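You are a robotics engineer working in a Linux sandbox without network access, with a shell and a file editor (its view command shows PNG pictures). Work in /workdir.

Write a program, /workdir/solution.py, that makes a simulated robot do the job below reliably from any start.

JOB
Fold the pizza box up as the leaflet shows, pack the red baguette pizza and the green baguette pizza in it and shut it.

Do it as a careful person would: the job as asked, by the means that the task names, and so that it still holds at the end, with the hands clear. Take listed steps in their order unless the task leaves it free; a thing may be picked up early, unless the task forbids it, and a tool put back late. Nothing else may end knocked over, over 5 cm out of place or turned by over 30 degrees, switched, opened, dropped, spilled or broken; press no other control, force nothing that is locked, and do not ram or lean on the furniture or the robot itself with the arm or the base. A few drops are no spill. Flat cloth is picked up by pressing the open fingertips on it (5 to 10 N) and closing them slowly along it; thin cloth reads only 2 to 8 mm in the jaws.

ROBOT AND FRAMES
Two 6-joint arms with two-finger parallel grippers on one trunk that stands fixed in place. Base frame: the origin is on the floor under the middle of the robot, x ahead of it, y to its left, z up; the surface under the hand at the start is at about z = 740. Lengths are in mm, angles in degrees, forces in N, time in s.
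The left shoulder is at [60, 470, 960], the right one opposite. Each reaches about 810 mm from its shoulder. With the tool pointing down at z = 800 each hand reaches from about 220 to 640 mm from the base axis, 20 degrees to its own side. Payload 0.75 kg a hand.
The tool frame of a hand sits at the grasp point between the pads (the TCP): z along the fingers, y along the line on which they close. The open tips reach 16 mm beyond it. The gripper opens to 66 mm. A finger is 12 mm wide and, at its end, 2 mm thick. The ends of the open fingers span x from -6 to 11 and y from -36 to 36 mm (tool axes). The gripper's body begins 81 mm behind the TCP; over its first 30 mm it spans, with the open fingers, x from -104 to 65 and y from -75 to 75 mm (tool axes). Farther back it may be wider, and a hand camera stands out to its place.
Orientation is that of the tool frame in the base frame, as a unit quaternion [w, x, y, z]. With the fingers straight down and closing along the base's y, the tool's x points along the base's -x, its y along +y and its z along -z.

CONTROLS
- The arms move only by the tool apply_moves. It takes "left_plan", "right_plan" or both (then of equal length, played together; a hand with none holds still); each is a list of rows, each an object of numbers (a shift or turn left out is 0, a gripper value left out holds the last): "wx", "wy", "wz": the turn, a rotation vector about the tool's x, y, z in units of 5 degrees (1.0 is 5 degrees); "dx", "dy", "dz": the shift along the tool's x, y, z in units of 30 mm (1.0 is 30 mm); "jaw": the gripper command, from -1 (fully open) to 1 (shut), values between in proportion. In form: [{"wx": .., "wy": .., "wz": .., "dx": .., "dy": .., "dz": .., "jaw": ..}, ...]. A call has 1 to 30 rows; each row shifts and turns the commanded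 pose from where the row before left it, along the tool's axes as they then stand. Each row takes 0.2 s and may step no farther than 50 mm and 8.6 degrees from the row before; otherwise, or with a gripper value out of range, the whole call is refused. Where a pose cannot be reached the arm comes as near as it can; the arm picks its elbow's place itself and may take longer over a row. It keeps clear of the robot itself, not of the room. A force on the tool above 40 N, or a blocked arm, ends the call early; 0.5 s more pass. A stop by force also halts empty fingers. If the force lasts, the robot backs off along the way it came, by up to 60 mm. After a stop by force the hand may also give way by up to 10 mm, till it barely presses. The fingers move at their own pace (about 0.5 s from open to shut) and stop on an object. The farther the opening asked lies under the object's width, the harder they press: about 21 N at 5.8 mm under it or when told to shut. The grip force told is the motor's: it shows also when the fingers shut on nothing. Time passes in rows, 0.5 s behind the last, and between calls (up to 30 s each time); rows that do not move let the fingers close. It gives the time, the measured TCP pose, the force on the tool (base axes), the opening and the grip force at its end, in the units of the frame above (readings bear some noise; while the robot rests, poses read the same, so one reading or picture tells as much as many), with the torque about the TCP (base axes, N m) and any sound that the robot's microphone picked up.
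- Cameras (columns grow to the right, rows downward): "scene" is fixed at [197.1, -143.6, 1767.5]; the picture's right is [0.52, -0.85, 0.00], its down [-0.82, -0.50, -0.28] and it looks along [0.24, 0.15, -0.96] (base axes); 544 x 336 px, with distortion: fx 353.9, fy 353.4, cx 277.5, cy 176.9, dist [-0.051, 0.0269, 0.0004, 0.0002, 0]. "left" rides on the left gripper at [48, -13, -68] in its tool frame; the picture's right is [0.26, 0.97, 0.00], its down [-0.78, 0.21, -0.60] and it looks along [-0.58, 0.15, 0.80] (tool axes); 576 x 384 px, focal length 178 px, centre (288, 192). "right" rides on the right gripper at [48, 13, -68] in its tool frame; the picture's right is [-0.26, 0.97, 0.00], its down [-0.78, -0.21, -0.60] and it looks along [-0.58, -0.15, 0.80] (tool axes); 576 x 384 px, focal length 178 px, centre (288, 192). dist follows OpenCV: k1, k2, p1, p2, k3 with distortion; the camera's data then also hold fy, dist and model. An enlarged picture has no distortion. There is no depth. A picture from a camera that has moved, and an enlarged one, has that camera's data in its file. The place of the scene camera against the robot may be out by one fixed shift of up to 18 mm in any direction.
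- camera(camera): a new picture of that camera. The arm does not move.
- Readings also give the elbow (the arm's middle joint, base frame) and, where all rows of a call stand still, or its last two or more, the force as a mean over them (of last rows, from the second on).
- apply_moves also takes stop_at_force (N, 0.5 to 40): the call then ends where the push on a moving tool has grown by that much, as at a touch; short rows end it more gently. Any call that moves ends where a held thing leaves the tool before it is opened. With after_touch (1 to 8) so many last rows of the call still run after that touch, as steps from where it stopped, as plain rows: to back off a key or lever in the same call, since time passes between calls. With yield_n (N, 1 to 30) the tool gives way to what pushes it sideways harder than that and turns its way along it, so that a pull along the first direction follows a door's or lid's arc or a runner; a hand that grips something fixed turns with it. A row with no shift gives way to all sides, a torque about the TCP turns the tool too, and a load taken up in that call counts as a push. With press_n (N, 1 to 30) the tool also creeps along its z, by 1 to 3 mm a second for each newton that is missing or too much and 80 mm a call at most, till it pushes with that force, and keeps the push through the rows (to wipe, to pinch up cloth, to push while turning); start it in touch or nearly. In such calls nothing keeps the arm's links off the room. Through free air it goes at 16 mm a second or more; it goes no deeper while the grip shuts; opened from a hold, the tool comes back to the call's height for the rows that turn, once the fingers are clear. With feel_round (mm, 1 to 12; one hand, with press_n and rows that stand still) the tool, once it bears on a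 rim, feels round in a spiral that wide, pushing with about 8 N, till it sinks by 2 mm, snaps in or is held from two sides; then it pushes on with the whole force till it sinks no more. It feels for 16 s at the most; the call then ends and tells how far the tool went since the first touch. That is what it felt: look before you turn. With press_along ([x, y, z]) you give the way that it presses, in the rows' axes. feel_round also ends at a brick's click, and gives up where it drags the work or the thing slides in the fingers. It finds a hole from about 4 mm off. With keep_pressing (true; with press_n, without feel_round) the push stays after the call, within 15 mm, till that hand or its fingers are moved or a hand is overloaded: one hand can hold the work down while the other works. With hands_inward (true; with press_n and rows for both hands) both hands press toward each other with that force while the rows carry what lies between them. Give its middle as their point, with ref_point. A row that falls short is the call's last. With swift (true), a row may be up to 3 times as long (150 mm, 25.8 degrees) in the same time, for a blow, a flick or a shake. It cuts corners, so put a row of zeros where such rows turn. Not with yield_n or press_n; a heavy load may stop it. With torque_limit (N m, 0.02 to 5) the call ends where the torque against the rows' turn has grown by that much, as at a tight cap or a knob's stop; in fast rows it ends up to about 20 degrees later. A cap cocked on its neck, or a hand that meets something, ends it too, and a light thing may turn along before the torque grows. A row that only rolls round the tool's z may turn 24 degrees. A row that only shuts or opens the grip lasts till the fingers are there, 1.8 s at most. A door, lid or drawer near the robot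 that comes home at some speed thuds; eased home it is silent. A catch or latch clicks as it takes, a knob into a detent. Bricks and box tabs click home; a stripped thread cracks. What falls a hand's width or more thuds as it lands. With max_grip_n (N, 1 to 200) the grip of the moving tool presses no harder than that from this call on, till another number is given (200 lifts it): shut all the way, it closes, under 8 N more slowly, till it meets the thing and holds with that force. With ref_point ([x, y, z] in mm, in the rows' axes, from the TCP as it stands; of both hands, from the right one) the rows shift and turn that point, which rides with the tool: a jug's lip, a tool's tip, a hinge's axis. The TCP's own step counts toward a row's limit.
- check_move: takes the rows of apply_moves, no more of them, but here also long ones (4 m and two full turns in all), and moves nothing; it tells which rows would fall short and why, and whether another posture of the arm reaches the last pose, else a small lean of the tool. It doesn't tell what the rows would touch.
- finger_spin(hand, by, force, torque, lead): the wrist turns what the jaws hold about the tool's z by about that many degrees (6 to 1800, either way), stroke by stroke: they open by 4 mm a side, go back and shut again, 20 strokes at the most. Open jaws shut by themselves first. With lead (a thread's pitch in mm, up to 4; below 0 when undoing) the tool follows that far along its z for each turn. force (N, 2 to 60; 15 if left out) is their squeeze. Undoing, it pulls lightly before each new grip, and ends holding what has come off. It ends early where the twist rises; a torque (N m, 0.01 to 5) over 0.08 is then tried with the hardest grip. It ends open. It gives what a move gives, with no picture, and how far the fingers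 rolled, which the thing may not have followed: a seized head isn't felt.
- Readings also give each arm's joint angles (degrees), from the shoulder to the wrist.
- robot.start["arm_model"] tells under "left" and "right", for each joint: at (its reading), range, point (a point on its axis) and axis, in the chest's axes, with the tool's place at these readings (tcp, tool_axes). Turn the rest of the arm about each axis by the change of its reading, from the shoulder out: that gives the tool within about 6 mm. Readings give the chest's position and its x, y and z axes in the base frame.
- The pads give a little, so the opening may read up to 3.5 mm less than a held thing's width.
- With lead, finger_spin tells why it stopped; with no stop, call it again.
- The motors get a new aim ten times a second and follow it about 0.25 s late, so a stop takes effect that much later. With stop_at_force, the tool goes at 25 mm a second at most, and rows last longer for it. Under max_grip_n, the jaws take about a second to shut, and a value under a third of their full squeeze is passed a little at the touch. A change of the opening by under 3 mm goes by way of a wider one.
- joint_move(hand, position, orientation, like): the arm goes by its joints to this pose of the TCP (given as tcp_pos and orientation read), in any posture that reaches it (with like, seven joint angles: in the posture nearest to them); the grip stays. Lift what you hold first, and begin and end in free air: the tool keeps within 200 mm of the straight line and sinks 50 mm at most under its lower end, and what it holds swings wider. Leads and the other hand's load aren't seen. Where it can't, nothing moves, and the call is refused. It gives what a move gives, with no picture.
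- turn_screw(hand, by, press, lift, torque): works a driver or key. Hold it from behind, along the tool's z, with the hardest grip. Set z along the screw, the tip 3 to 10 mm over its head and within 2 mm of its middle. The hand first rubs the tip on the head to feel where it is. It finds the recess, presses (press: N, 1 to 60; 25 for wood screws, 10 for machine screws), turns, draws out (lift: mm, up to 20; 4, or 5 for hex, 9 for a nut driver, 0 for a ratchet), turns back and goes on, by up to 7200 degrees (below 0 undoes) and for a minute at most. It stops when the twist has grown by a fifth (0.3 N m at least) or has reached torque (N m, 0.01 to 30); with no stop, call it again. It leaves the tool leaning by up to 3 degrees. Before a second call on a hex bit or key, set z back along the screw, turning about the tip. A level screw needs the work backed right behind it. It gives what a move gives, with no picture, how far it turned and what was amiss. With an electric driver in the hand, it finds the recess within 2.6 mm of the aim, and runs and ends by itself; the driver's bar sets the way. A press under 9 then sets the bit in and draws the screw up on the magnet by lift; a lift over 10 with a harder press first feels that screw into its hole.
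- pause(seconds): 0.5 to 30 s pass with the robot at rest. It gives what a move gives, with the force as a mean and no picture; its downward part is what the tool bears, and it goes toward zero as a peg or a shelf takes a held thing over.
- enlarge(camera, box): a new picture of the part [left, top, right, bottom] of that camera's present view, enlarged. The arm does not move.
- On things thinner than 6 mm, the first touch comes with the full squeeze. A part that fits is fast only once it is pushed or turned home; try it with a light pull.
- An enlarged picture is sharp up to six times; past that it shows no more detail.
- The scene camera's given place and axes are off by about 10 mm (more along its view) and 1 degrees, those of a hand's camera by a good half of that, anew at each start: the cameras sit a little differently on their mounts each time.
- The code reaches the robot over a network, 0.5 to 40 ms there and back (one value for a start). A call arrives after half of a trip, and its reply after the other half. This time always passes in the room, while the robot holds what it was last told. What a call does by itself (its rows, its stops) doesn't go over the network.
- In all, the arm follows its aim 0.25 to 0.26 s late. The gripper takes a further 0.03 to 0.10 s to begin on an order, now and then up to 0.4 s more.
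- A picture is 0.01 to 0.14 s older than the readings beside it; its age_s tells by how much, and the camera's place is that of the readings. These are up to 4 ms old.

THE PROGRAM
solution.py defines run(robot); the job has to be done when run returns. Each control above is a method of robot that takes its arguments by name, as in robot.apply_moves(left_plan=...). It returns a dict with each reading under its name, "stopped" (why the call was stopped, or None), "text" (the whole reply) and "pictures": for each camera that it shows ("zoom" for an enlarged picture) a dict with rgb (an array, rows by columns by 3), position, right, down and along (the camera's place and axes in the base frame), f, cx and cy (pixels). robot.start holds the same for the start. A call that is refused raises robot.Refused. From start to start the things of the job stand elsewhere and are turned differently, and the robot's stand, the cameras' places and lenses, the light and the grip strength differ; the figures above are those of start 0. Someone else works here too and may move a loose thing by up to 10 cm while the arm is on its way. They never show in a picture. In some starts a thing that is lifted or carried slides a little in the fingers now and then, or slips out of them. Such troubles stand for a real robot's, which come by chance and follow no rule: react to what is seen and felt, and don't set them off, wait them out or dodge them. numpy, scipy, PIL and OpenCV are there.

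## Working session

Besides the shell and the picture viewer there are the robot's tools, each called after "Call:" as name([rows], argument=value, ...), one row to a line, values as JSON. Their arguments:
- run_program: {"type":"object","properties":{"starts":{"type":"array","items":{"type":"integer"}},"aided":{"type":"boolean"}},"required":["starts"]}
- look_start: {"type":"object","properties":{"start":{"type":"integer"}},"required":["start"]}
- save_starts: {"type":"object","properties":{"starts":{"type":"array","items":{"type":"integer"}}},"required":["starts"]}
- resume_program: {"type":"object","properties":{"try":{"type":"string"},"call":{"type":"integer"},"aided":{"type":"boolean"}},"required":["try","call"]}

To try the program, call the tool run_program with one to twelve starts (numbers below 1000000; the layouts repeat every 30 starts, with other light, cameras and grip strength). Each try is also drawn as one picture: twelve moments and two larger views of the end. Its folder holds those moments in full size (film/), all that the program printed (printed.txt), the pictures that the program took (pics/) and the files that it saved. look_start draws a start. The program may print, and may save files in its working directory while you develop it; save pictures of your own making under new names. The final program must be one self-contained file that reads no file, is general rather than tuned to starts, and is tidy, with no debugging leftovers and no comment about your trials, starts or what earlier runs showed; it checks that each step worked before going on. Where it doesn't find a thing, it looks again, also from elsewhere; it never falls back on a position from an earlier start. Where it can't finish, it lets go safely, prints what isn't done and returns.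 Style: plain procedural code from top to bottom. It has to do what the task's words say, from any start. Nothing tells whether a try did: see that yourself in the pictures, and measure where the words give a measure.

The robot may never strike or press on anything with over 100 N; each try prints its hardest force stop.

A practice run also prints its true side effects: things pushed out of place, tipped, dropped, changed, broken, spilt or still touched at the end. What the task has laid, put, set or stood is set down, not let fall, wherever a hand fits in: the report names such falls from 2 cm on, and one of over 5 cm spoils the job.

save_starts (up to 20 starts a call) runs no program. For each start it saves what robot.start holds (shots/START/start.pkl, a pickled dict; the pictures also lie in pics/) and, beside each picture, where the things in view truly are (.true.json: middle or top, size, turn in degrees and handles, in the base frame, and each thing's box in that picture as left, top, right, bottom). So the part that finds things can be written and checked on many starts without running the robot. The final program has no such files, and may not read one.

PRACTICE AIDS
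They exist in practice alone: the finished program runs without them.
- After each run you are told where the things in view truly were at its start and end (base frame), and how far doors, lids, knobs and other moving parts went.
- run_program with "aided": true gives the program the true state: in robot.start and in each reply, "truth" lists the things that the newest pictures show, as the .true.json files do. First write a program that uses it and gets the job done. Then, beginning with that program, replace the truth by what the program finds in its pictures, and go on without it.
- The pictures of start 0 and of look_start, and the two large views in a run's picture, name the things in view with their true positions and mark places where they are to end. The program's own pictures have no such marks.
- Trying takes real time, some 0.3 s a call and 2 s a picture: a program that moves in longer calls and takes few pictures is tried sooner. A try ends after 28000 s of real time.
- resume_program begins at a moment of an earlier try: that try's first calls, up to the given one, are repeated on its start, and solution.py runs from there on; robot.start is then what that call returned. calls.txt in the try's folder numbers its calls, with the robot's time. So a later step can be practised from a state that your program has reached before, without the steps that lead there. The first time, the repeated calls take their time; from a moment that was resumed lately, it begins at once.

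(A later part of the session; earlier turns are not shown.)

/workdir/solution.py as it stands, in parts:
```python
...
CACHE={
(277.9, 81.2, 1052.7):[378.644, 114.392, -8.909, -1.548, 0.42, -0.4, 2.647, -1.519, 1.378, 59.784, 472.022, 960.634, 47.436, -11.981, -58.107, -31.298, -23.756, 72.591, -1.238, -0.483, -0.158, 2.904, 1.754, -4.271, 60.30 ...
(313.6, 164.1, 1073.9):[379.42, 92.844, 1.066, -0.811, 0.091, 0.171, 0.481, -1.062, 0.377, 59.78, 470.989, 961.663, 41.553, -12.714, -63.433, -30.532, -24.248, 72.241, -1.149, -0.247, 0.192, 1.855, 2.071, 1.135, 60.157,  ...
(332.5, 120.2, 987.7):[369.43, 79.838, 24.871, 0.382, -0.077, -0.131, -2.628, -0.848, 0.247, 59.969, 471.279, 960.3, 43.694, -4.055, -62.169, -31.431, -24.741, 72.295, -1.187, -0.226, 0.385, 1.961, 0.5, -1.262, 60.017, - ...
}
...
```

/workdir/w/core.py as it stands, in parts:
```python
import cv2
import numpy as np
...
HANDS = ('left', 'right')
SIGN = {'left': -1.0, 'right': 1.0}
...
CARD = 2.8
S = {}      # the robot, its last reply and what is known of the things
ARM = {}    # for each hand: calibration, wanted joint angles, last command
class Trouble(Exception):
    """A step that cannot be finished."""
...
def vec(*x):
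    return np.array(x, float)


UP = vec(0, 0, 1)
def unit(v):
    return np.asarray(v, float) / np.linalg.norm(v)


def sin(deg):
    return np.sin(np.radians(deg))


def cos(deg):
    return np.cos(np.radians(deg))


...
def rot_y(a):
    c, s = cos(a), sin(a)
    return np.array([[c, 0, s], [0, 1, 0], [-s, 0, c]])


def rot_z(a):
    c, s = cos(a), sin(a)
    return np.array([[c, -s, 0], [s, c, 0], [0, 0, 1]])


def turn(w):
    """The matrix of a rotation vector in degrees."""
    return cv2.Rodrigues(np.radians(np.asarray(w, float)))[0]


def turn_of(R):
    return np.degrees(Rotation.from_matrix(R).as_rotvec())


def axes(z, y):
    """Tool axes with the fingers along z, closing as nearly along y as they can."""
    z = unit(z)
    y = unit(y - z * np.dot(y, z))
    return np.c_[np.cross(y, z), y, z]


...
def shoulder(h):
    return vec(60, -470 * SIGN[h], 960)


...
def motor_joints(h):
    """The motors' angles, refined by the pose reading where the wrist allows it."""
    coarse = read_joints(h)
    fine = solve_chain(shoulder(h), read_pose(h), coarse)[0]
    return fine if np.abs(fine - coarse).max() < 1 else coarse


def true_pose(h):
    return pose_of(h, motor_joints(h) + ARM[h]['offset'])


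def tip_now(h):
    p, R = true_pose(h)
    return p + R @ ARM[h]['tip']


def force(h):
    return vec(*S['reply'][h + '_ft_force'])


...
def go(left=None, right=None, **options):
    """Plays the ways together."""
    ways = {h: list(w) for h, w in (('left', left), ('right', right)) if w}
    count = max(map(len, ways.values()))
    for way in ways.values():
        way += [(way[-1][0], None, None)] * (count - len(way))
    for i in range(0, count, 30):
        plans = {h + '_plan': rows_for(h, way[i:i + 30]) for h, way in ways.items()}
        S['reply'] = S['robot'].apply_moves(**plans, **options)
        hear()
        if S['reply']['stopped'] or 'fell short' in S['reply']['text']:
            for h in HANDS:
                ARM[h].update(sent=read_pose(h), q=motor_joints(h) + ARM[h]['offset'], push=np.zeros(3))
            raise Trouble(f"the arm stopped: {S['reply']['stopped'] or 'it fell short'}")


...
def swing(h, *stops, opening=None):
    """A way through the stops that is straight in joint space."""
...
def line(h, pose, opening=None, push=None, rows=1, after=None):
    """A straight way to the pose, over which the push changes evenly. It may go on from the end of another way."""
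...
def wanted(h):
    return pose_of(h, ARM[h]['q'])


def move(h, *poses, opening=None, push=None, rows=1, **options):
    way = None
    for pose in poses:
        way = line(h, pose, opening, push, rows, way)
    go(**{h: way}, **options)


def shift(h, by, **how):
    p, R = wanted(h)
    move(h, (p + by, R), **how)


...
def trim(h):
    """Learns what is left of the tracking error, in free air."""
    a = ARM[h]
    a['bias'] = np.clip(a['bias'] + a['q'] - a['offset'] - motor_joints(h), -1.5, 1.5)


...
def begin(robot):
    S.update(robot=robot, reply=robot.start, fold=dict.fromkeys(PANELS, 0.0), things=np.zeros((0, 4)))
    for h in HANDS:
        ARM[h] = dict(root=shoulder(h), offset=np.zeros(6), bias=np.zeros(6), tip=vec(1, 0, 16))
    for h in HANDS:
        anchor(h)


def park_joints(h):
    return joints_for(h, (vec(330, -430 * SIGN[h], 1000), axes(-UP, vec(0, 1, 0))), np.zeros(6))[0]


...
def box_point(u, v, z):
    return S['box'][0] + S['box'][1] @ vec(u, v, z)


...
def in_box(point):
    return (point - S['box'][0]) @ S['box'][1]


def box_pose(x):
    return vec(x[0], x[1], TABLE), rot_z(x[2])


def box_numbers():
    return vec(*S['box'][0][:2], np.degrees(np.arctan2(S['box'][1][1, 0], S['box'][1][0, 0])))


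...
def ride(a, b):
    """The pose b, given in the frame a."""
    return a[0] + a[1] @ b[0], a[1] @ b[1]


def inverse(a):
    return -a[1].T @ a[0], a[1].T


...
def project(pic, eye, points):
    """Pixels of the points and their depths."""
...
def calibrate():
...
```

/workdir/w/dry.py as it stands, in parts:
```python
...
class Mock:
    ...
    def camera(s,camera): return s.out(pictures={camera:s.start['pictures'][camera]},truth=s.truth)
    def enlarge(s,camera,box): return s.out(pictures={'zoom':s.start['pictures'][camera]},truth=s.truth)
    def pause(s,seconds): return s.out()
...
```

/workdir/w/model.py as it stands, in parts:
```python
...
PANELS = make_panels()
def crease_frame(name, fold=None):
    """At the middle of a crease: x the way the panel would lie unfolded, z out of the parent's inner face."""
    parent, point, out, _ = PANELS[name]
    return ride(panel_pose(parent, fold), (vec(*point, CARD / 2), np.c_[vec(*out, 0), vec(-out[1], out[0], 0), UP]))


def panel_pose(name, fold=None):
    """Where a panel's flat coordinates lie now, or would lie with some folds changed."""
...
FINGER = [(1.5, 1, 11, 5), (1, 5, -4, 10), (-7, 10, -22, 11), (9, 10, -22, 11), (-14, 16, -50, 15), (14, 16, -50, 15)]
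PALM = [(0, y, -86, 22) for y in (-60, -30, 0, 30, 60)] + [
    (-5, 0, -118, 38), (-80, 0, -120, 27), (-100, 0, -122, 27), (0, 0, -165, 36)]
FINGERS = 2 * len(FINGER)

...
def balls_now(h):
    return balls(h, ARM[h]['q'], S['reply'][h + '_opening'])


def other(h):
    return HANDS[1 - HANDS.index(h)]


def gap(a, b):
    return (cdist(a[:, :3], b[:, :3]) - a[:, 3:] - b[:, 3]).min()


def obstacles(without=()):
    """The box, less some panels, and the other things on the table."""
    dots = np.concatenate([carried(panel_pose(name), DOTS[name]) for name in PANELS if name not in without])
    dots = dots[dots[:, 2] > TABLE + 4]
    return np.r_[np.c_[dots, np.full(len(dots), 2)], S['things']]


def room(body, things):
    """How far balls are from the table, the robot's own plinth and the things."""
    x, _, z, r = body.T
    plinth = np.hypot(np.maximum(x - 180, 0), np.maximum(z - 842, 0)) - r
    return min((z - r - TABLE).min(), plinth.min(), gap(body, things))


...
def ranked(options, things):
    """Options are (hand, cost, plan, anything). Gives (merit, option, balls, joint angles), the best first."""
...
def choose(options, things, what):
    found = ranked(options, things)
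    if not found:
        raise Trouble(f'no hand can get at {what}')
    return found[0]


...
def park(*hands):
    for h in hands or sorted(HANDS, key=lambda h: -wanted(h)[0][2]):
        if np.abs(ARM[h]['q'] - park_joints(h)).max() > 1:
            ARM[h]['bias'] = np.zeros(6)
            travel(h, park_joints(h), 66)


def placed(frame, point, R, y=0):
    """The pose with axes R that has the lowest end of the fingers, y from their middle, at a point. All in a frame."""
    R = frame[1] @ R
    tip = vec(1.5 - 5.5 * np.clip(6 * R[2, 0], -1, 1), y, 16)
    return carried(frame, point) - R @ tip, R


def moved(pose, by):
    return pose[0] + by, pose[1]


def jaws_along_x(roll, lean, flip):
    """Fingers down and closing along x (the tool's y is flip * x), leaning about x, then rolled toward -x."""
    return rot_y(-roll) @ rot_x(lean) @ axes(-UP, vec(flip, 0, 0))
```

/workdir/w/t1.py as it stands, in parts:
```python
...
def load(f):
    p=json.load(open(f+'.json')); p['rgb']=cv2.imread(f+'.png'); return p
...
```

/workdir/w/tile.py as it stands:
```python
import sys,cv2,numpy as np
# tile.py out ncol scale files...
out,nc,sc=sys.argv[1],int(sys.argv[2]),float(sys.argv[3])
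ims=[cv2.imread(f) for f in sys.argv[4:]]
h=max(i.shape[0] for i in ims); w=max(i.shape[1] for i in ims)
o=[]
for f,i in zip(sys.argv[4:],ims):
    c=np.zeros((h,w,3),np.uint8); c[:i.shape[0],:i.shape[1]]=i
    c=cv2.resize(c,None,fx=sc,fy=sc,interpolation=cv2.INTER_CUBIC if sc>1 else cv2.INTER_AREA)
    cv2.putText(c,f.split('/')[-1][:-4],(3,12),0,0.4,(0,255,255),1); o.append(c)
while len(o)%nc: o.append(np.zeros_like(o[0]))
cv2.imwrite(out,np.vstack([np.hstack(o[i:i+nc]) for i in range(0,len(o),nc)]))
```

```bash
cd /workdir; python3 - <<'E'
import pickle,glob
seen=set()
for f in glob.glob('runs/*/log.pkl'):
    try: L=pickle.load(open(f,'rb'))
    except: continue
    for e in L or []:
        r=[x for x in e if isinstance(x,dict) and 'text' in x] if isinstance(e,tuple) else []
        for x in r:
            for l in x['text'].split('\n'):
                if not l.startswith(('left_','right_','time_s','chest')):
                    k=''.join(c for c in l if not c.isdigit())[:50]
                    if k not in seen: seen.add(k); print(l[:260])
E
grep -h "short" runs/*/printed.txt | cut -c1-250 | head -3
cat > w/steps.py <<'E'


# ---------------------------------------------------------------- working with force

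def settle_on(h, pose, way_in):
    """Comes to a pose in free air from a short way off, and corrects what the soft arm lacks."""
    move(h, moved(pose, way_in))
    trim(h)
    move(h, pose, rows=2)
    trim(h)


def bear(h, *steps, **options):
    """Goes through steps of (pose, opening, push, rows), then learns how far the push was out."""
    a, way = ARM[h], None
    for pose, opening, push, rows in steps:
        way = line(h, pose, opening, push + a['extra'], rows, way)
    go(**{h: way}, **options)
    a['extra'] = np.clip(a['extra'] + 0.7 * (push + force(h)), -12, 12)


def follow(h, steps, each=2):
    """Goes through steps of (pose, opening, push), making up for the arm's lag after every few."""
    a = ARM[h]
    for i in range(0, len(steps), each):
        way = None
        for pose, opening, push in steps[i:i + each]:
            way = line(h, pose, opening, push, 2, way)
        go(**{h: way})
        a['bias'] = np.clip(a['bias'] + 0.6 * (a['q'] - a['offset'] - motor_joints(h)), -3, 3)
        watch(h)


def watch(h, tag=''):
    pass


def relax(h):
    """Takes all push off the hand, where it stands."""
    ARM[h]['extra'] = np.zeros(3)
    move(h, true_pose(h), push=np.zeros(3), rows=2)


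def holding_options(h):
    for u, v in product((-50, 0, 50), (-60, -20, 20, 60)):
        for lean, heading in [(0, 0)] + list(product((20, 35, 48), range(30, 181, 30))):
            for roll in (0, 90, 180, 270):
                R = rot_z(-SIGN[h] * heading) @ rot_y(lean) @ axes(-UP, rot_z(roll)[:, 1])
                pose = placed((box_point(u, v, CARD), np.eye(3)), np.zeros(3), R)
                yield h, lean / 25 + np.hypot(u, v) / 100, [(moved(pose, -R[:, 2] * 45), 0), (pose, 0)], None


def hold_for(options, things, what):
    """Picks one of a hand's options and pins the box's base to the table with the other hand, out of its way."""
    holders, best, around = {}, None, obstacles()
    for merit, option, swept, q in ranked(options, things)[:24]:
        if best and best[0] >= merit:
            break
        h = other(option[0])
        if h not in holders:
            holders[h] = [entry for entry in ranked(holding_options(h), around) if gap(entry[2], around) > 0]
        for entry in holders[h]:
            if best and best[0] >= min(merit, entry[0]):
                break
            apart = gap(entry[2][-len(balls_now(h)):], swept)
            total = min(merit, entry[0], apart / 3)
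            if apart > 8 and (best is None or total > best[0]):
                best = total, option, q, entry
    if best is None:
        raise Trouble(f'the hands cannot both get at {what}')
    _, option, q, (_, (h, _, plan, _), _, hover) = best
    S['chosen'] = best[0]
    pose = plan[1][0]
    ARM[h]['tip'] = vec(1.5, 0, 16)
    travel(h, hover, 0)
    settle_on(h, moved(pose, UP * 4), -pose[1][:, 2] * 8)
    bear(h, (pose, None, -UP * 2, 2), (pose, None, -UP * 12, 2))
    bear(h, (pose, None, -UP * 22, 2))
    bear(h, (pose, None, -UP * 22, 1))
    watch(h, 'holds')
    return option, q


def stop_holding(h):
    relax(h)
    shift(h, UP * 6 - wanted(h)[1][:, 2] * 45)


# ---------------------------------------------------------------- creasing with one hand
# One finger pins the card behind the crease. The other grips the panel's cut edge, and the hand rolls back.

LENGTH = {'side': 53.2, 'wing': 45.6, 'flap': 45.5, 'top': 57.0}
LEVEL = -2.4        # the roll at which one fingertip is on the card and the other on the table


def straddle(frame, lean, flip, roll, opening, back=0, up=0):
    return placed(frame, vec(-back - 2.2, 0, CARD / 2 + up), jaws_along_x(roll, lean, flip), -flip * (opening / 2 + 2.2))


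def pinch(frame, lean, flip, roll, out):
    return placed(frame, rot_y(-roll) @ vec(0, 0, out), jaws_along_x(roll, lean, flip))


def crease_options(name, rolls, spots):
    length = LENGTH[name.split()[-1]]
    for h, along, lean, flip, roll in product(HANDS, spots, (0, -15, 15, -30, 30), (1, -1), rolls):
        frame = ride(crease_frame(name), (vec(0, along, 0), np.eye(3)))
        plan = [(straddle(frame, lean, flip, LEVEL, 64, 4, 60), 64), (straddle(frame, lean, flip, LEVEL, 64, 4), 64),
                (straddle(frame, lean, flip, roll, length + 2, 4), length)]
        if name != 'wall top':
            plan.append((pinch(frame, lean, flip, roll, 10), 0))
        yield h, abs(lean) / 6 + abs(along) / 40 + (max(rolls) - roll) / 5, plan, (frame, lean, flip, roll)


def land_on_crease(name, rolls=(50,), spots=(0, -40, 40)):
    without = (name, 'inner wall') if name == 'wall top' else (name,)
    _, (h, _, _, (frame, lean, flip, roll)), _, hover = choose(crease_options(name, rolls, spots), obstacles(without), name)
    opening = min(65.5, LENGTH[name.split()[-1]] + 11)
    ARM[h]['tip'] = vec(1.5, -flip * 27, 16)
    travel(h, hover, opening)
    pose = straddle(frame, lean, flip, LEVEL, opening, 4)
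    settle_on(h, moved(pose, UP * 3), UP * 5)
    bear(h, (pose, None, -UP * 2, 2), (pose, None, -UP * 13, 2))
    watch(h, f'landed {lean} {flip} {roll}')
    return h, frame, lean, flip, roll


def lift_edge(h, frame, lean, flip, roll, length, squeeze):
    """One stroke: grips the edge, rolls it up and lets it spring back."""
    out, opening = frame[1][:, 0], S['reply'][h + '_opening']
    push = -UP * 25 - out * 0.45 * squeeze
    pose = lambda roll, opening: straddle(frame, lean, flip, roll, opening, 4)
    bear(h, (pose(LEVEL, opening), None, push, 2))
    watch(h, 'press')
    bear(h, (pose(LEVEL, length + 2), 0, push, 8), max_grip_n=squeeze)
    watch(h, 'grip')
    for angle in (8, 20, 35, roll):
        opening = S['reply'][h + '_opening']
        if opening < length - 16:
            raise Trouble('the edge slipped out of the fingers')
        bear(h, (pose(angle, opening), None, push, 3))
        watch(h, angle)
    opening = S['reply'][h + '_opening']
    if opening < length - 16:
        raise Trouble('the edge slipped out of the fingers')
    opening = min(65.5, length + 9)
    bear(h, (pose(roll, opening), opening, -UP * 12, 2), (pose(LEVEL, opening), None, -UP * 12, 1), max_grip_n=200)
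    watch(h, 'back')


def crease(name, angle):
    """Folds a panel over to the angle, so that it springs back only part of the way."""
    length, rest = LENGTH[name.split()[-1]], S['fold'][name]
    h, frame, lean, flip, roll = land_on_crease(name)
    if rest < 15:
        lift_edge(h, frame, lean, flip, roll, length, 20)
    if rest < 28:
        lift_edge(h, frame, lean, flip, roll - 5, length, 13)
    bear(h, (wanted(h), None, -UP * 20, 2))
    for openings in ((length, 0.85 * length), (0.75 * length, 0.62 * length), (26, 18), (10, 0)):
        bear(h, *[(straddle(frame, lean, flip, LEVEL, max(o, 3), 2), o, -UP * 20 - frame[1][:, 0] * 3 * (o > 12), 1)
                  for o in openings])
        watch(h, openings)
    ARM[h]['tip'] = vec(1.5, 0, 16)
    relax(h)
    drift = true_pose(h)[0] - pinch(frame, lean, flip, LEVEL, CARD / 2)[0]
    frame = moved(frame, drift * vec(1, 1, 0))
    pose = lambda roll, out=10: pinch(frame, lean, flip, roll, out)
    move(h, pose(0), opening=12, rows=3)
    move(h, pose(0), opening=0, rows=3)
    watch(h, 'regrip')
    top = min(angle - 86, roll + 1)
    for part in (0.5, 1):
        move(h, pose(top * (part - 0.25)), pose(top * part), push=-UP * 5)
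        watch(h, top * part)
    move(h, pose(top / 2), pose(0), pose(-12), push=np.zeros(3))
    move(h, pose(-12), opening=30, rows=2)
    move(h, pose(-12, 75))


def lift_front_edge():
    """Leaves the inner wall's edge off the table, so that a finger can get under it."""
    h, frame, lean, flip, roll = land_on_crease('wall top', (50, 42), (0, -20, 20, -77, 77))
    lift_edge(h, frame, lean, flip, roll, LENGTH['top'], 20)
    relax(h)
    shift(h, UP * 75)


# ---------------------------------------------------------------- moving the box

def drag_options(goal):
    for h, name, along, lean, flip in product(HANDS, ('near side', 'far side'), (0, -45, 45), (0, -20, 20, -38, 38), (1, -1)):
        rest = S['fold'][name]
        for tilt in {rest, max(rest, 84)} if rest > 55 else ():
            frame = ride(crease_frame(name), (vec(0, along, 0), np.eye(3)))
            grip = pinch(frame, lean, flip, tilt - 90, 16)
            there = ride(goal, ride(inverse(S['box']), grip))
            plan = [(moved(grip, -grip[1][:, 2] * 60), 40), (grip, 40), (there, 0), (moved(there, -there[1][:, 2] * 60), 40)]
            yield h, abs(lean) / 10 + abs(along) / 40 + (tilt - rest) / 10, plan, None


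def drag(goal):
    """Takes the box by a standing side and slides it to a new place."""
    _, (h, _, plan, _), _, hover = choose(drag_options(goal), S['things'], 'a side of the box')
    above, grip, there, away = (pose for pose, _ in plan)
    ARM[h]['tip'] = vec(1.5, 0, 16)
    travel(h, hover, 40)
    settle_on(h, grip, (above[0] - grip[0]) * 0.8)
    move(h, grip, opening=0, rows=3)
    size = max(np.linalg.norm(there[0] - grip[0]) / 10, np.linalg.norm(turn_of(grip[1].T @ there[1])) / 2)
    move(h, moved(grip, UP * 4), moved(there, UP * 4), rows=2 + int(size / 2))
    trim(h)
    move(h, there, rows=2)
    move(h, there, opening=30, rows=2)
    move(h, away)
    S['box'] = goal


# ---------------------------------------------------------------- ears

EAR_PATH = [(38, -34), (38, -18), (38, -2), (33, 16), (20, 32), (1, 40), (-18, 37), (-33, 27)]


def ear_steps(name, lean, flip):
    """One finger sweeps the ear round while the other stays outside the side; then they press it flat."""
    side = PANELS[name][0]
    p, R = crease_frame(name, {side: 84})
    up = panel_pose(side, {side: 84})[1] @ vec(*PANELS[side][2], 0)
    out, inward = R[:, 0], R[:, 2]
    tool = axes(-up * cos(lean) - out * sin(lean), inward * flip)
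    origin = p - up * 6, np.eye(3)
    steps = []
    for (x, n), (x0, n0) in zip(EAR_PATH, EAR_PATH[:1] + EAR_PATH):
        opening, way = max(0, n + 20), out * (x - x0) + inward * (n - n0)
        point = out * (x - 0.2 * lean * (x > 0)) + inward * n
        steps.append((placed(origin, point, tool, flip * opening / 2), opening, 3 * unit(way) if n > -10 else np.zeros(3)))
    for opening in (30, 14, 0):
        steps.append((placed(origin, out * -36, tool), opening, np.zeros(3)))
    return steps


def ear_options(name):
    for h, lean, flip in product(HANDS, (0, 15, 30, 42), (1, -1)):
        steps = ear_steps(name, lean, flip)
        plan = [(moved(steps[0][0], UP * 55), 0)] + [step[:2] for step in steps[::2] + steps[-1:]]
        yield h, abs(lean - 15) / 10, plan + [(moved(steps[-1][0], UP * 60), 10)], steps


def fold_ear(name):
    (h, _, plan, steps), hover = hold_for(ear_options(name), obstacles(), name)
    ARM[h]['tip'] = vec(1.5, 0, 16)
    travel(h, hover, 0)
    settle_on(h, steps[0][0], UP * 45)
    follow(h, steps[1:])
    move(h, wanted(h), rows=2)
    watch(h, 'pressed')
    move(h, wanted(h), opening=16, rows=2)
    move(h, plan[-1][0], rows=6)
    stop_holding(other(h))


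# ---------------------------------------------------------------- the front wall

def raising_steps(along, slant, lean, flip):
    """The lower finger slides under the lifted edge and swings the front panels up."""
    frame = ride(crease_frame('front wall'), (vec(0, along, 0), np.eye(3)))
    tool = jaws_along_x(-slant, lean, flip)
    pose = lambda x, z: placed(frame, vec(x, 0, z), tool, flip * 33)
    steps = [(pose(x, 1), 66, -frame[1][:, 0] * push) for x, push in ((119, 0), (108, 0), (98, 2))]
    for a in range(8, 100, 11):
        steps.append((pose(90 * cos(a), 90 * sin(a)), 66, frame[1] @ vec(-sin(a), 0, cos(a)) * min(4.5, a / 6)))
    return steps + [(pose(90 * cos(a), 90 * sin(a)), 66, np.zeros(3)) for a in (75, 58, 42)] + [(pose(115, 75), 66, np.zeros(3))]


def raising_options():
    for along, slant, lean, flip in product((0, -30, 30), (32, 42), (0, -20, 20), (1, -1)):
        steps = raising_steps(along, slant, lean, flip)
        plan = [(moved(steps[0][0], UP * 50), 66)] + [step[:2] for step in steps[::3]]
        yield 'right', abs(lean) / 10 + abs(along) / 30 + (slant - 32) / 10, plan, steps


def raise_front():
    (h, _, _, steps), hover = hold_for(raising_options(), obstacles(FRONT), 'the front wall')
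    ARM[h]['tip'] = vec(1.5, 0, 16)
    travel(h, hover, 66)
    settle_on(h, moved(steps[0][0], UP * 2), UP * 6)
    follow(h, steps)
    stop_holding(other(h))


FRONT = ('front wall', 'wall top', 'inner wall')


def wall_steps(along, lean, flip):
    """The inner finger pushes the panels up, over and down. The outer one stays in front of the wall."""
    frame = ride(crease_frame('front wall'), (vec(0, along, 0), np.eye(3)))
    pose = lambda point, slant, opening: placed(frame, point, jaws_along_x(-slant, lean, flip), -flip * opening / 2)
    steps = [(pose(vec(108, 0, 52), 32, 0), 0, np.zeros(3))]
    for a in (40, 55, 70, 85):
        steps.append((pose(vec(90 * cos(a), 0, 90 * sin(a)), 32, 0), 0, frame[1] @ vec(-sin(a), 0, cos(a)) * (a - 40) / 12))
    for a in (15, 30, 45, 60, 75, 90, 105, 120, 135, 150, 165):
        slant = np.interp(a, (90, 150), (30, 0))
        point = vec(0, 0, 53.5) + rot_y(-a / 2) @ vec(0, 0, 6.6) + rot_y(-a) @ vec(2, 0, 38)
        opening = min(66, (np.interp(a, (70, 95), (12, 2)) - point[0]) / cos(slant))
        push = frame[1] @ vec(-max(cos(a), 0), 0, -sin(a)) * min(9, 5 + a / 10)
        steps.append((pose(point, slant, opening), opening, push))
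    return steps + [(pose(vec(-8, 0, 15), 0, 9.4), 0, np.zeros(3))]


def wall_options():
    for h, along, lean, flip in product(HANDS, (0, -25, 25), (0, -15, 15, -30, 30), (1, -1)):
        steps = wall_steps(along, lean, flip)
        plan = [(moved(steps[0][0], UP * 20), 0)] + [step[:2] for step in steps[::2]]
        yield h, abs(lean) / 10 + abs(along) / 15, plan, steps


def fold_front():
    (h, _, _, steps), hover = hold_for(wall_options(), obstacles(FRONT), 'the front wall')
    ARM[h]['tip'] = vec(1.5, 0, 16)
    travel(h, hover, 0)
    settle_on(h, steps[0][0], UP * 5)
    follow(h, steps[1:], each=1)
    move(h, wanted(h), rows=3)
    watch(h, 'squeezed')
    move(h, wanted(h), opening=30, rows=3)
    shift(h, UP * 70, rows=5)
    stop_holding(other(h))
E
sed -i 's/^import cv2$/from itertools import product\n\nimport cv2/; s/bias=np.zeros(6), tip=/bias=np.zeros(6), extra=np.zeros(3), tip=/' w/core.py
cp w/dev.py w/dev_old.py
cat > w/dev.py <<'E'


# ================================================================ DEV ONLY
import pickle, os, base64, zlib, traceback
np.set_printoptions(precision=1,suppress=True,linewidth=200)
TRUE={'near side':'left side','far side':'right side','near front ear':'left front ear','far front ear':'right front ear','near back ear':'left back ear','far back ear':'right back ear','front wall':'front wall','wall top':'wall top','inner wall':'inner wall','back wall':'back wall','lid':'lid','near wing':'left lid wing','far wing':'right lid wing','flap':'lid flap'}
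SHORT=dict(zip(TRUE,'ns fs nfe ffe nbe fbe F T I B lid nw fw flap'.split()))
D={'calls':0,'watch':0}
class Counted:
    def __init__(s,r): s.r=r; s.start=r.start; s.Refused=r.Refused
    def __getattr__(s,n):
        f=getattr(s.r,n)
        def g(**k):
            r=f(**k); D['calls']+=1; D['time']=r.get('time_s',D.get('time')); return r
        return g
def seen(reply):
    if 'truth' in reply:
        t=reply['truth']; t=t['things'] if isinstance(t,dict) else t
        D.setdefault('T',{}).update({x['name']:x for x in t}); D['fresh']={x['name'] for x in t}
_hear=hear
def hear():
    _hear(); r=S['reply']
    D.setdefault('log',[]).append(({h:(ARM[h]['q'],ARM[h]['push'],ARM[h]['tip'],ARM[h]['sent']) for h in HANDS},{k:v for k,v in r.items() if k not in ('pictures','truth')},S.get('box')))
    for l in r['text'].split('\n'):
        if not l.startswith(('left_','right_','time_s','chest')) and l.strip() and any(w in l for w in ('short','sound','click','hear','thud')): print('   TEXT',r['time_s'],l[:160])
    if r['stopped']: print('   STOP',r['time_s'],r['stopped'][:90])
def fb(h): return (force(h)@S['box'][1]).round(0).astype(int).tolist()
def tb(h): return in_box(tip_now(h))
def zoom(at=None,size=240):
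    sc=D.get('sc') or S['robot'].camera(camera='scene')['pictures']['scene']; D['sc']={k:v for k,v in sc.items() if k!='rgb'}
    eye=(vec(*sc['position']),np.array([sc['right'],sc['down'],sc['along']]).T); at=box_point(0,60,20) if at is None else at
    c,d=project(sc,eye,at[None]); c=c[0]; w=size*sc['f']/d[0]*1.6
    r=S['robot'].enlarge(camera='scene',box=[int(x) for x in (max(0,c[0]-w),max(0,c[1]-w*.62),min(544,c[0]+w),min(336,c[1]+w*.62))]); seen(r); return r
def truth_text():
    if 'T' not in D: return ''
    T=D['T']; b=T.get('pizza box',{}); o=[]
    for n,t in TRUE.items():
        k='pizza box '+t
        if k in T and abs(T[k]['now'])>.5: o.append(f"{SHORT[n]}={T[k]['now']:.0f}{'' if k in D['fresh'] else '?'}")
    return f"{[int(x) for x in b.get('centre',[])]} {b.get('yaw')} "+(f"t{b.get('tilt')} " if b.get('tilt') else '')+' '.join(o)
def watch(h,tag=''):
    if not D['watch']: return
    if D['watch']>1: zoom(tip_now(h),170)
    e=in_box(wanted(h)[0])-in_box(true_pose(h)[0])
    print('  ',h[0],tag,tb(h).round().astype(int).tolist(),'e',e.round().astype(int).tolist(),'f',fb(h),'o',S['reply'][h+'_opening'],S['reply'][h+'_finger_force'],truth_text().split('] ')[-1] if D['watch']>1 else '')
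def true_box():
    T=D['T']; b=T['pizza box']; a=[];w=[]
    for n in ('front wall','back wall','near side','far side'):
        k='pizza box '+TRUE[n]
        if k in D['fresh']:
            x=T[k]['axis']; d=PANELS[n][2]; a.append(np.degrees(np.arctan2(x[1],x[0])-np.arctan2(-d[0],d[1])))
            p=np.array(T[k]['pivot'][:2])-b['centre'][:2]; a.append(np.degrees(np.arctan2(p[1],p[0])-np.arctan2(d[1],d[0])))
    y=b['yaw']+np.mean([0]+[(x-b['yaw']+180)%360-180 for x in a])
    return vec(b['centre'][0],b['centre'][1],y)
def truth_look(tag=''):
    park(); r=zoom()
    if 'delta' not in D: D['delta']=box_numbers()-true_box(); D['delta'][2]=0; print('delta',D['delta'])
    S['box']=box_pose(true_box()+D['delta'])
    for n,t in TRUE.items():
        if 'pizza box '+t in D['T']: S['fold'][n]=D['T']['pizza box '+t]['now']
    things=[]
    for n in ('red baguette pizza','green baguette pizza'):
        t=D['T'].get(n)
        if t: things+=[np.r_[vec(*t['centre'])+rot_z(t['yaw'])@vec(0,y,-8),22] for y in (-55,-25,0,25,55)]
    S['things']=np.array(things+[(640,y,z,40) for y in range(-100,400,50) for z in (780,840,900)])
    print('LOOK',tag,D['calls'],truth_text())
def checkpoint(i):
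    S['reply']=S['robot'].pause(seconds=0.5)
    st=({k:v for k,v in S.items() if k not in ('robot','reply')},ARM,{k:v for k,v in D.items() if k!='log'},i)
    open(f"ck_{D['calls']}.txt",'w').write(base64.b64encode(zlib.compress(pickle.dumps(st))).decode()); print(f"  [ck step {i} call {D['calls']}]")
def setup(robot):
    """calibrate, or take the cached calibration of this start"""
    begin(robot); seen(robot.start); key=tuple(robot.start['left_tcp_pos'])
    if key in CACHE:
        x=np.array(CACHE[key]); S['box']=box_pose(x[:3])
        for i,h in enumerate(HANDS):
            y=x[3+15*i:][:15]; ARM[h].update(offset=y[:6],root=y[6:9],mount=(y[9:12],turn(y[12:15])),q=ARM[h]['q']+y[:6])
        go(left=swing('left',park_joints('left'),opening=66),right=swing('right',park_joints('right'),opening=66))
    else:
        calibrate()
        x=np.concatenate([box_numbers()]+[np.r_[ARM[h]['offset'],ARM[h]['root'],ARM[h]['mount'][0],turn_of(ARM[h]['mount'][1])] for h in HANDS])
        open('cache.txt','w').write(f'{key}:{np.round(x,3).tolist()},\n')
def run(robot):
    robot=Counted(robot); i=0
    try:
        if robot.start['time_s']>0:
            s,a,d,i=pickle.loads(zlib.decompress(base64.b64decode(CK))); S.update(s,robot=robot,reply=robot.start); ARM.update(a); D.update(d)
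        else: setup(robot); truth_look('start')
        for k,(name,step,w) in list(enumerate(STEPS))[i:]:
            if k>i or i==0: checkpoint(k)
            D['watch']=w; step(); truth_look(name)
        checkpoint(len(STEPS))
    except Exception as e:
        print(traceback.format_exc()[-500:])
        try: zoom(); print(truth_text())
        except Exception: pass
    finally: pickle.dump(D.get('log'),open('log.pkl','wb'))
E
cat > w/mk2.sh <<'E'
#!/bin/bash
# mk2.sh [runs/X/ck_N.txt] files...
cd /workdir; cat runs/*/cache.txt w/cache.txt 2>/dev/null | sort -u > /tmp/c.txt; cp /tmp/c.txt w/cache.txt
CK=""; if [[ $1 == *ck_* ]]; then CK=$(cat $1); shift; fi
(cat w/core.py w/model.py; cat w/sight.py 2>/dev/null; cat w/steps.py w/dev.py; echo "CACHE={"; cat w/cache.txt; echo "}"; echo "CK='$CK'"; cat "$@") > solution.py; python3 -m py_compile solution.py
E
cat > w/e20.py <<'E'
STEPS=[('far',lambda:crease('far side',137),2),('drag',lambda:drag(box_pose((385,130,0))),1),('near',lambda:crease('near side',137),1),
('edge',lift_front_edge,1)]
E
w/mk2.sh w/e20.py
cat > w/feas.py <<'E'
# which plans exist at a box pose: feas.py x y yaw ...
import sys,time; exec(open('/workdir/w/core.py').read()+open('/workdir/w/model.py').read()+open('/workdir/w/steps.py').read())
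np.set_printoptions(precision=1,suppress=True,linewidth=200)
S.update(fold=dict.fromkeys(PANELS,0.),reply={'left_opening':66,'right_opening':66},things=np.array([(640,y,z,40) for y in range(-100,400,50) for z in (780,840,900)]))
for h in HANDS: ARM[h]=dict(root=shoulder(h),q=np.zeros(6))
for h in HANDS: ARM[h]['q']=park_joints(h)
class Done(Exception): pass
def travel(h,q,o): raise Done(h)
def one(opts,things):
    r=ranked(opts,things); return f"{r[0][1][0][0]}{r[0][0]:.0f}" if r else '--'
def two(opts,things):
    try: hold_for(opts,things,'')
    except Done as e: return f"{other(str(e))[0]}{S['chosen']:.0f}"
    except Trouble: return '--'+one(opts,things)
def feas(x):
    S['box']=box_pose(x); F=S['fold']=dict.fromkeys(PANELS,0.); o=[]
    for n in ('far side','near side'): o.append(n[0]+'s:'+one(crease_options(n,(50,),(0,-40,40)),obstacles((n,)))); F[n]=68
    o.append('edge:'+one(crease_options('wall top',(50,42),(0,-20,20,-77,77)),obstacles(FRONT))); F['wall top']=F['inner wall']=7
    for n in ('far back ear','near back ear','far front ear','near front ear'): o.append(n[0]+n.split()[1][0]+':'+two(list(ear_options(n)),obstacles())); F[n]=88
    o.append('raise:'+two(list(raising_options()),obstacles(FRONT))); F['front wall']=42
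    o.append('wall:'+two(list(wall_options()),obstacles(FRONT)))
    F.update({'front wall':90,'wall top':90,'inner wall':90,'near side':88,'far side':88})
    for n in ('far wing','near wing','flap'): o.append(n[:3]+':'+one(crease_options(n,(50,),(0,-30,30)),obstacles((n,)))); F[n]=60
    print(x,*o,flush=True)
if __name__=='__main__':
    a=list(map(float,sys.argv[1:]))
    for i in range(0,len(a),3): t=time.time(); feas(a[i:i+3])
    print(time.time()-t)
E
python3 w/feas.py 385 130 0 370 60 0 370 200 0
```

```text
left joints allow a turn about the tool's z of: [180.0, -160.0]
right joints allow a turn about the tool's z of: [160.0, -180.0]
right hand out of reach, approached as far as the arm can: row 3 (row 3: the arm would meet the robot's body; short by 16.0 mm and 4.0 degrees)
stops so far: 1, the hardest at 43 N
stopped in row 2 (left hand): the force on the tool passed its limit at 43 N (the readings are from after the stop); the commanded pose is now the measured one
left hand out of reach, approached as far as the arm can: row 2 (row 2: the arm would meet the robot's body; short by 14.0 mm and 0.0 degrees)
{'stopped': None, 'text': "left hand would fall short: row 1 (row 1: the arm would meet the robot's body; short by 64.0 mm and 0.0 degrees; no clear posture reaches the last pose from here)", 'left hand would fall short': "row 1 (row 1: the arm would
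bot's body; short by 25.0 mm and 0.0 degrees)
   TEXT left hand out of reach, approached as far as the arm can: row 1 (row 1: the arm can't take that pose from this posture; short by 25.0 mm and 1.0 degrees)
[385.0, 130.0, 0.0] fs:l7 ns:l1 edge:l3 fb:l2 nb:---- ff:---- nf:---- raise:r11 wall:r3 far:l3 nea:l6 fla:l7
[370.0, 60.0, 0.0] fs:l6 ns:-- edge:r6 fb:l11 nb:---- ff:r10 nf:---- raise:r11 wall:r11 far:l3 nea:-- fla:l7
[370.0, 200.0, 0.0] fs:l7 ns:-- edge:l12 fb:l10 nb:---- ff:---- nf:---- raise:r11 wall:---- far:l1 nea:-- fla:l7
2.8092572689056396
```

```bash
cd /workdir; sed -i "s/'fell short' in S/'short by' in S/" w/core.py; python3 w/feas.py 400 130 0 420 130 0 400 130 15 400 130 30 400 130 -15 400 60 0 400 60 15 400 60 30 420 60 0 400 200 0 400 200 15 400 200 30 400 200 -15
```

```text
[400.0, 130.0, 0.0] fs:l0 ns:l7 edge:l1 fb:---- nb:l5 ff:---- nf:r5 raise:r11 wall:r3 far:l2 nea:l7 fla:l7
[420.0, 130.0, 0.0] fs:-- ns:l6 edge:-- fb:---- nb:l10 ff:---- nf:r11 raise:r11 wall:r3 far:-- nea:l7 fla:l7
[400.0, 130.0, 15.0] fs:l7 ns:l7 edge:r-4 fb:l10 nb:---- ff:---- nf:r11 raise:r11 wall:r7 far:l3 nea:-- fla:l7
[400.0, 130.0, 30.0] fs:l7 ns:l7 edge:r-0 fb:l10 nb:---- ff:---- nf:r11 raise:r9 wall:r9 far:l3 nea:-- fla:l5
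[400.0, 130.0, -15.0] fs:l-0 ns:l7 edge:l8 fb:---- nb:l11 ff:r9 nf:---- raise:r10 wall:r2 far:-- nea:l7 fla:l7
[400.0, 60.0, 0.0] fs:-- ns:l4 edge:r5 fb:---- nb:l5 ff:---- nf:r5 raise:r11 wall:r11 far:l-0 nea:l7 fla:l7
[400.0, 60.0, 15.0] fs:l6 ns:l6 edge:r7 fb:l11 nb:---- ff:---- nf:r11 raise:r11 wall:r11 far:l3 nea:-- fla:l7
[400.0, 60.0, 30.0] fs:l7 ns:l6 edge:r8 fb:l11 nb:---- ff:---- nf:r11 raise:r9 wall:r9 far:l7 nea:-- fla:l6
[420.0, 60.0, 0.0] fs:-- ns:l3 edge:r4 fb:---- nb:l10 ff:---- nf:r11 raise:r11 wall:r11 far:-- nea:l7 fla:l7
[400.0, 200.0, 0.0] fs:l-2 ns:l7 edge:l12 fb:---- nb:l5 ff:---- nf:r2 raise:r11 wall:---- far:l0 nea:l7 fla:l7
[400.0, 200.0, 15.0] fs:l6 ns:l7 edge:l3 fb:l6 nb:---- ff:---- nf:r10 raise:r10 wall:---- far:l7 nea:-- fla:l7
[400.0, 200.0, 30.0] fs:l7 ns:l7 edge:l-1 fb:l3 nb:---- ff:---- nf:r8 raise:r9 wall:---- far:l3 nea:-- fla:l6
[400.0, 200.0, -15.0] fs:l3 ns:l7 edge:l12 fb:---- nb:l7 ff:---- nf:---- raise:r11 wall:--l8 far:l3 nea:l7 fla:l7
3.1737060546875
```

```bash
cd /workdir; python3 w/tile.py w/t.png 3 1 shots/7/pics/000_scene.png shots/14/pics/000_scene.png shots/2/pics/000_scene.png shots/7/pics/000_left.png shots/14/pics/000_right.png shots/2/pics/000_right.png
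```

```text
(no output)
```

View /workdir/w/t.png

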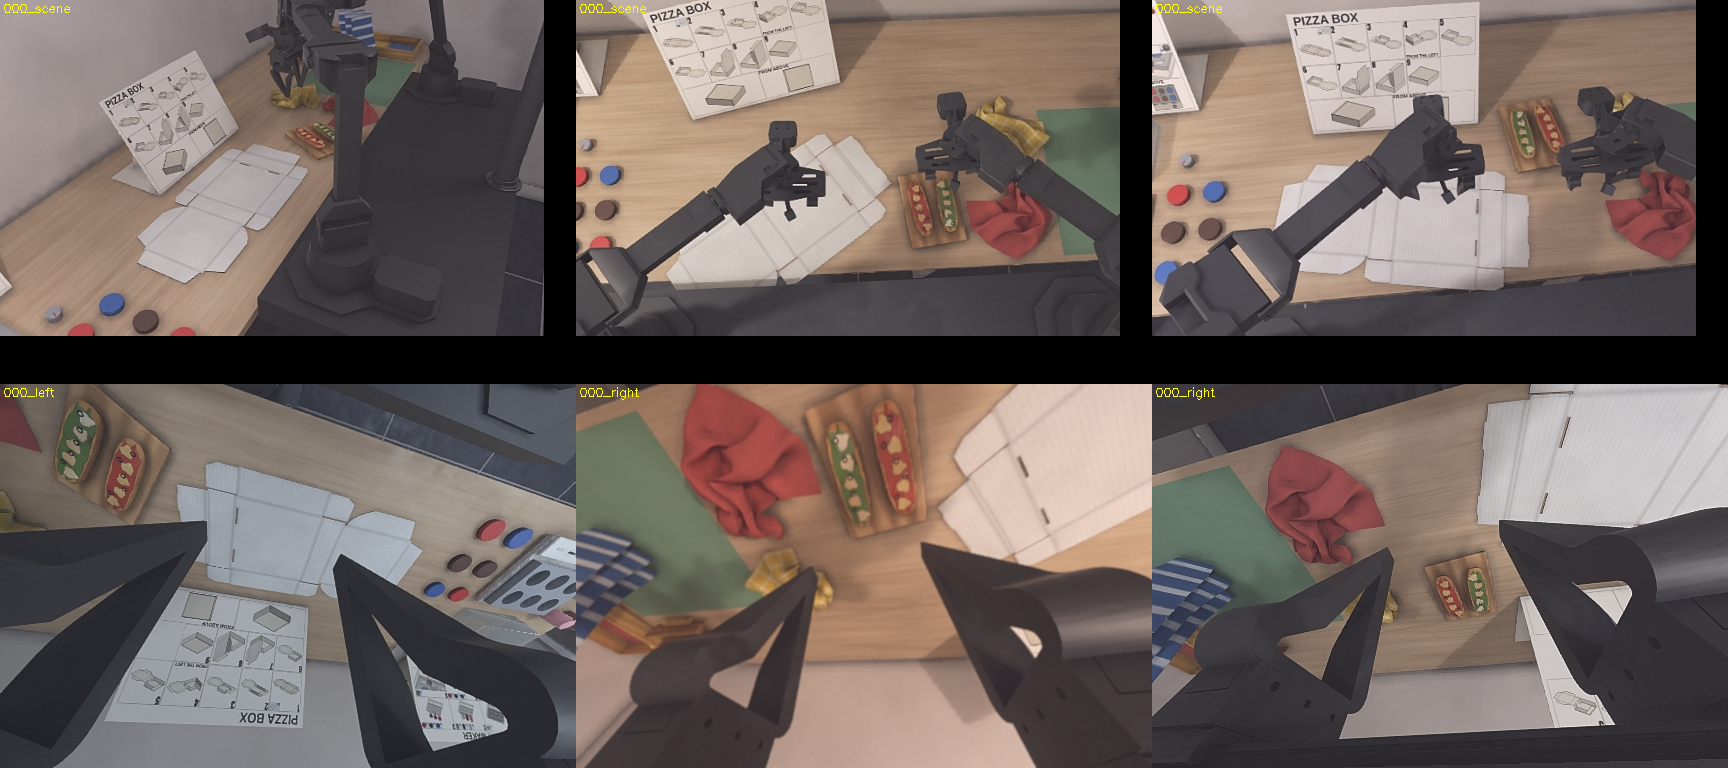

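```bash
cd /workdir; python3 - <<'E'
import json,numpy as np
for s in range(30):
    j=json.load(open(f'shots/{s}/pics/000_scene.json')); print(s,[int(x) for x in j['position']],np.round(j['along'],2).tolist(),int(j['f']),end=' | ' if s%2==0 else '\n')
def ray(j,u,v):
    return np.array(j['position']),np.array(j['along'])+np.array(j['right'])*(u-j['cx'])/j['f']+np.array(j['down'])*(v-j['cy'])/j['f']
for s,B,T in ((7,[(160,193),(238,140)],[(99,103),(196,51)]),(2,[(161,134),(325,123)],[(134,16),(327,2)])):
    j=json.load(open(f'shots/{s}/pics/000_scene.json'))
    P=[p+d*(740-p[2])/d[2] for p,d in (ray(j,*b) for b in B)]; a=(P[1]-P[0])/np.linalg.norm(P[1]-P[0]); print(np.round(P))
    for b,t in zip(P,T):
        p,d=ray(j,*t); k=((b-p)@a)/(d@a); print(np.round(p+d*k))
E
```

```text
0 [197, -143, 1767] [0.24, 0.15, -0.96] 353 | 1 [57, -12, 2048] [0.32, 0.09, -0.94] 447
2 [18, 147, 1731] [0.4, -0.03, -0.92] 442 | 3 [184, 86, 1781] [0.23, -0.03, -0.97] 425
4 [181, 240, 1792] [0.23, -0.14, -0.96] 375 | 5 [65, -108, 2076] [0.26, 0.03, -0.97] 447
6 [275, 499, 1702] [0.11, -0.34, -0.93] 309 | 7 [-133, 1092, 1544] [0.38, -0.71, -0.59] 447
8 [260, -68, 1742] [0.14, 0.15, -0.98] 310 | 9 [84, 116, 1721] [0.35, 0.07, -0.94] 377
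10 [216, 1, 1762] [0.14, 0.09, -0.99] 340 | 11 [205, 51, 1745] [0.24, 0.07, -0.97] 388
12 [73, -3, 1715] [0.35, 0.08, -0.93] 366 | 13 [123, -275, 1903] [0.35, 0.11, -0.93] 428
14 [117, 23, 1800] [0.3, -0.01, -0.95] 425 | 15 [269, -9, 1770] [0.16, 0.06, -0.99] 377
16 [198, 74, 1777] [0.25, 0.1, -0.96] 447 | 17 [-11, 18, 2081] [0.32, -0.02, -0.95] 447
18 [122, 221, 1782] [0.17, -0.2, -0.96] 364 | 19 [87, 160, 1723] [0.38, -0.18, -0.91] 447
20 [298, 231, 1783] [0.17, -0.09, -0.98] 447 | 21 [-185, -604, 2054] [0.43, 0.45, -0.78] 447
22 [238, -89, 1950] [0.23, 0.14, -0.96] 447 | 23 [0, 112, 1749] [0.37, -0.13, -0.92] 443
24 [161, 74, 1731] [0.28, 0.0, -0.96] 414 | 25 [81, 50, 1761] [0.32, -0.04, -0.95] 443
26 [30, 103, 1735] [0.37, -0.1, -0.92] 447 | 27 [191, -163, 2003] [0.21, 0.02, -0.98] 392
28 [323, 487, 1730] [0.09, -0.31, -0.95] 281 | 29 [-102, -331, 1469] [0.65, 0.38, -0.66] 447
[[644. 350. 740.]
 [599.  -5. 740.]]
[835. 326. 973.]
[ 753.  -24. 1021.]
[[594. 402. 740.]
 [595. -19. 740.]]
[739. 402. 998.]
[760. -19. 986.]
```

```bash
cd /workdir
python3 - <<'E'
s=open('/workdir/w/model.py').read()
old=s[s.index("PALM = ["):s.index("FINGERS =")]
new='''PALM = ([(x, y, -86, 14) for x in (-6, 6) for y in (-62, -40, -20, 0, 20, 40, 62)]
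        + [(x, y, z, 2) for x in (-17, 17) for y in (-74, 74) for z in (-74, -98)]
        + [(-5, 0, -118, 36), (-80, 0, -120, 26), (-100, 0, -122, 26), (0, 0, -165, 36)])
'''
s=s.replace(old,new).replace("np.maximum(x - 180, 0), np.maximum(z - 842, 0)","np.maximum(x - 178, 0), np.maximum(z - 840, 0)")
open('/workdir/w/model.py','w').write(s)
for f in ('dev','feas'):
    s=open(f'/workdir/w/{f}.py').read()
    s=s.replace("[(640,y,z,40) for y in range(-100,400,50) for z in (780,840,900)]","[(625+.58*z,y,740+z,30) for y in range(-30,420,40) for z in range(0,270,35)]")
    open(f'/workdir/w/{f}.py','w').write(s)
E
python3 w/feas.py 385 130 0 400 130 0 420 130 0 440 130 0 400 130 15 420 130 15 400 130 -15 400 60 0 420 60 0 400 200 0 420 200 0 400 200 15  400 200 -15 400 170 0 400 170 -8
```

```text
[385.0, 130.0, 0.0] fs:l9 ns:l9 edge:l3 fb:l11 nb:l-0 ff:---- nf:r-0 raise:r11 wall:r3 far:l2 nea:l9 fla:l9
[400.0, 130.0, 0.0] fs:l8 ns:l9 edge:l1 fb:l10 nb:l10 ff:---- nf:r11 raise:r11 wall:r3 far:l2 nea:l9 fla:l9
[420.0, 130.0, 0.0] fs:l8 ns:l8 edge:-- fb:l10 nb:l10 ff:---- nf:r11 raise:r11 wall:r3 far:l2 nea:l9 fla:l9
[440.0, 130.0, 0.0] fs:l3 ns:l6 edge:-- fb:l4 nb:l10 ff:---- nf:r11 raise:r11 wall:r-3 far:l2 nea:l9 fla:l9
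[400.0, 130.0, 15.0] fs:l9 ns:l9 edge:r-4 fb:l10 nb:l-0 ff:---- nf:r11 raise:r11 wall:r7 far:l2 nea:-- fla:l9
[420.0, 130.0, 15.0] fs:l9 ns:l9 edge:r-7 fb:l10 nb:l-0 ff:---- nf:r11 raise:r11 wall:r3 far:l3 nea:-- fla:l9
[400.0, 130.0, -15.0] fs:l-0 ns:l8 edge:l8 fb:l9 nb:l11 ff:r9 nf:l-0 raise:r10 wall:r2 far:-- nea:l9 fla:l9
[400.0, 60.0, 0.0] fs:l-1 ns:l4 edge:r5 fb:l11 nb:l10 ff:r7 nf:r11 raise:r11 wall:r11 far:l2 nea:l9 fla:l9
[420.0, 60.0, 0.0] fs:-- ns:l2 edge:r4 fb:l11 nb:l10 ff:r3 nf:r11 raise:r11 wall:r11 far:l2 nea:l9 fla:l9
[400.0, 200.0, 0.0] fs:l8 ns:l9 edge:l12 fb:l6 nb:l6 ff:---- nf:r10 raise:r11 wall:---- far:l0 nea:l8 fla:l9
[420.0, 200.0, 0.0] fs:l7 ns:l9 edge:l10 fb:l5 nb:l5 ff:---- nf:r10 raise:r11 wall:---- far:l2 nea:l9 fla:l9
[400.0, 200.0, 15.0] fs:l9 ns:l9 edge:l3 fb:l6 nb:l-0 ff:---- nf:r10 raise:r10 wall:---- far:l7 nea:-- fla:l9
[400.0, 200.0, -15.0] fs:l2 ns:l9 edge:l12 fb:l7 nb:l7 ff:---- nf:--l-0 raise:r11 wall:--l8 far:-- nea:l9 fla:l9
[400.0, 170.0, 0.0] fs:l9 ns:l9 edge:l6 fb:l10 nb:l10 ff:---- nf:r10 raise:r11 wall:r-3 far:l2 nea:l9 fla:l9
[400.0, 170.0, -8.0] fs:l5 ns:l9 edge:l11 fb:l10 nb:l10 ff:---- nf:--l-0 raise:r11 wall:---- far:l-2 nea:l9 fla:l9
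3.625432252883911
```

```bash
cd /workdir; python3 - <<'E'
s=open('/workdir/w/steps.py').read()
s=s.replace("def ear_steps(name, lean, flip):","def ear_steps(name, lean, slant, flip):")
s=s.replace("tool = axes(-up * cos(lean) - out * sin(lean), inward * flip)","tool = axes(-(up * cos(slant) + inward * sin(slant)) * cos(lean) - out * sin(lean), (inward * cos(slant) - up * sin(slant)) * flip)")
s=s.replace("""    for h, lean, flip in product(HANDS, (0, 15, 30, 42), (1, -1)):
        steps = ear_steps(name, lean, flip)""","""    for h, lean, slant, flip in product(HANDS, (0, 15, 30, 42), (0, 10, 20), (1, -1)):
        steps = ear_steps(name, lean, slant, flip)""").replace("yield h, abs(lean - 15) / 10, plan +","yield h, abs(lean - 15) / 10 + slant / 6, plan +")
s=s.replace("def land_on_crease(name, rolls=(50,)","def land_on_crease(name, rolls=(50, 42)")
s=s.replace("lift_edge(h, frame, lean, flip, roll - 5, length, 13)","lift_edge(h, frame, lean, flip, min(roll, 45), length, 13)")
open('/workdir/w/steps.py','w').write(s)
E
sed -i 's/crease_options(n,(50,),(0,-30,30))/crease_options(n,(50,42),(0,-40,40))/' w/feas.py
python3 w/feas.py 400 130 0 400 100 0 400 170 0 400 200 0 395 220 0 400 130 -5
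cat > w/e20.py <<'E'
STEPS=[('far',lambda:crease('far side',137),2),('drag',lambda:drag(box_pose((400,120,0))),1),('near',lambda:crease('near side',137),1),
('edge',lift_front_edge,1)]
E
w/mk2.sh w/e20.py
```

```text
[400.0, 130.0, 0.0] fs:l8 ns:l9 edge:l1 fb:l10 nb:l10 ff:r3 nf:r11 raise:r11 wall:r3 far:l7 nea:l9 fla:l10
[400.0, 100.0, 0.0] fs:l8 ns:l8 edge:r-3 fb:l11 nb:l10 ff:r6 nf:r11 raise:r11 wall:r8 far:l8 nea:l10 fla:l10
[400.0, 170.0, 0.0] fs:l9 ns:l9 edge:l6 fb:l10 nb:l10 ff:l-3 nf:r10 raise:r11 wall:r-3 far:l6 nea:l9 fla:l10
[400.0, 200.0, 0.0] fs:l8 ns:l9 edge:l12 fb:l6 nb:l6 ff:l0 nf:r10 raise:r11 wall:---- far:l5 nea:l8 fla:l10
[395.0, 220.0, 0.0] fs:l8 ns:l9 edge:l12 fb:l4 nb:l4 ff:l4 nf:r7 raise:r11 wall:--l-2 far:l5 nea:l8 fla:l10
[400.0, 130.0, -5.0] fs:l6 ns:l8 edge:l5 fb:l10 nb:l10 ff:r6 nf:r10 raise:r11 wall:r2 far:l6 nea:l10 fla:l10
8.318713665008545
```

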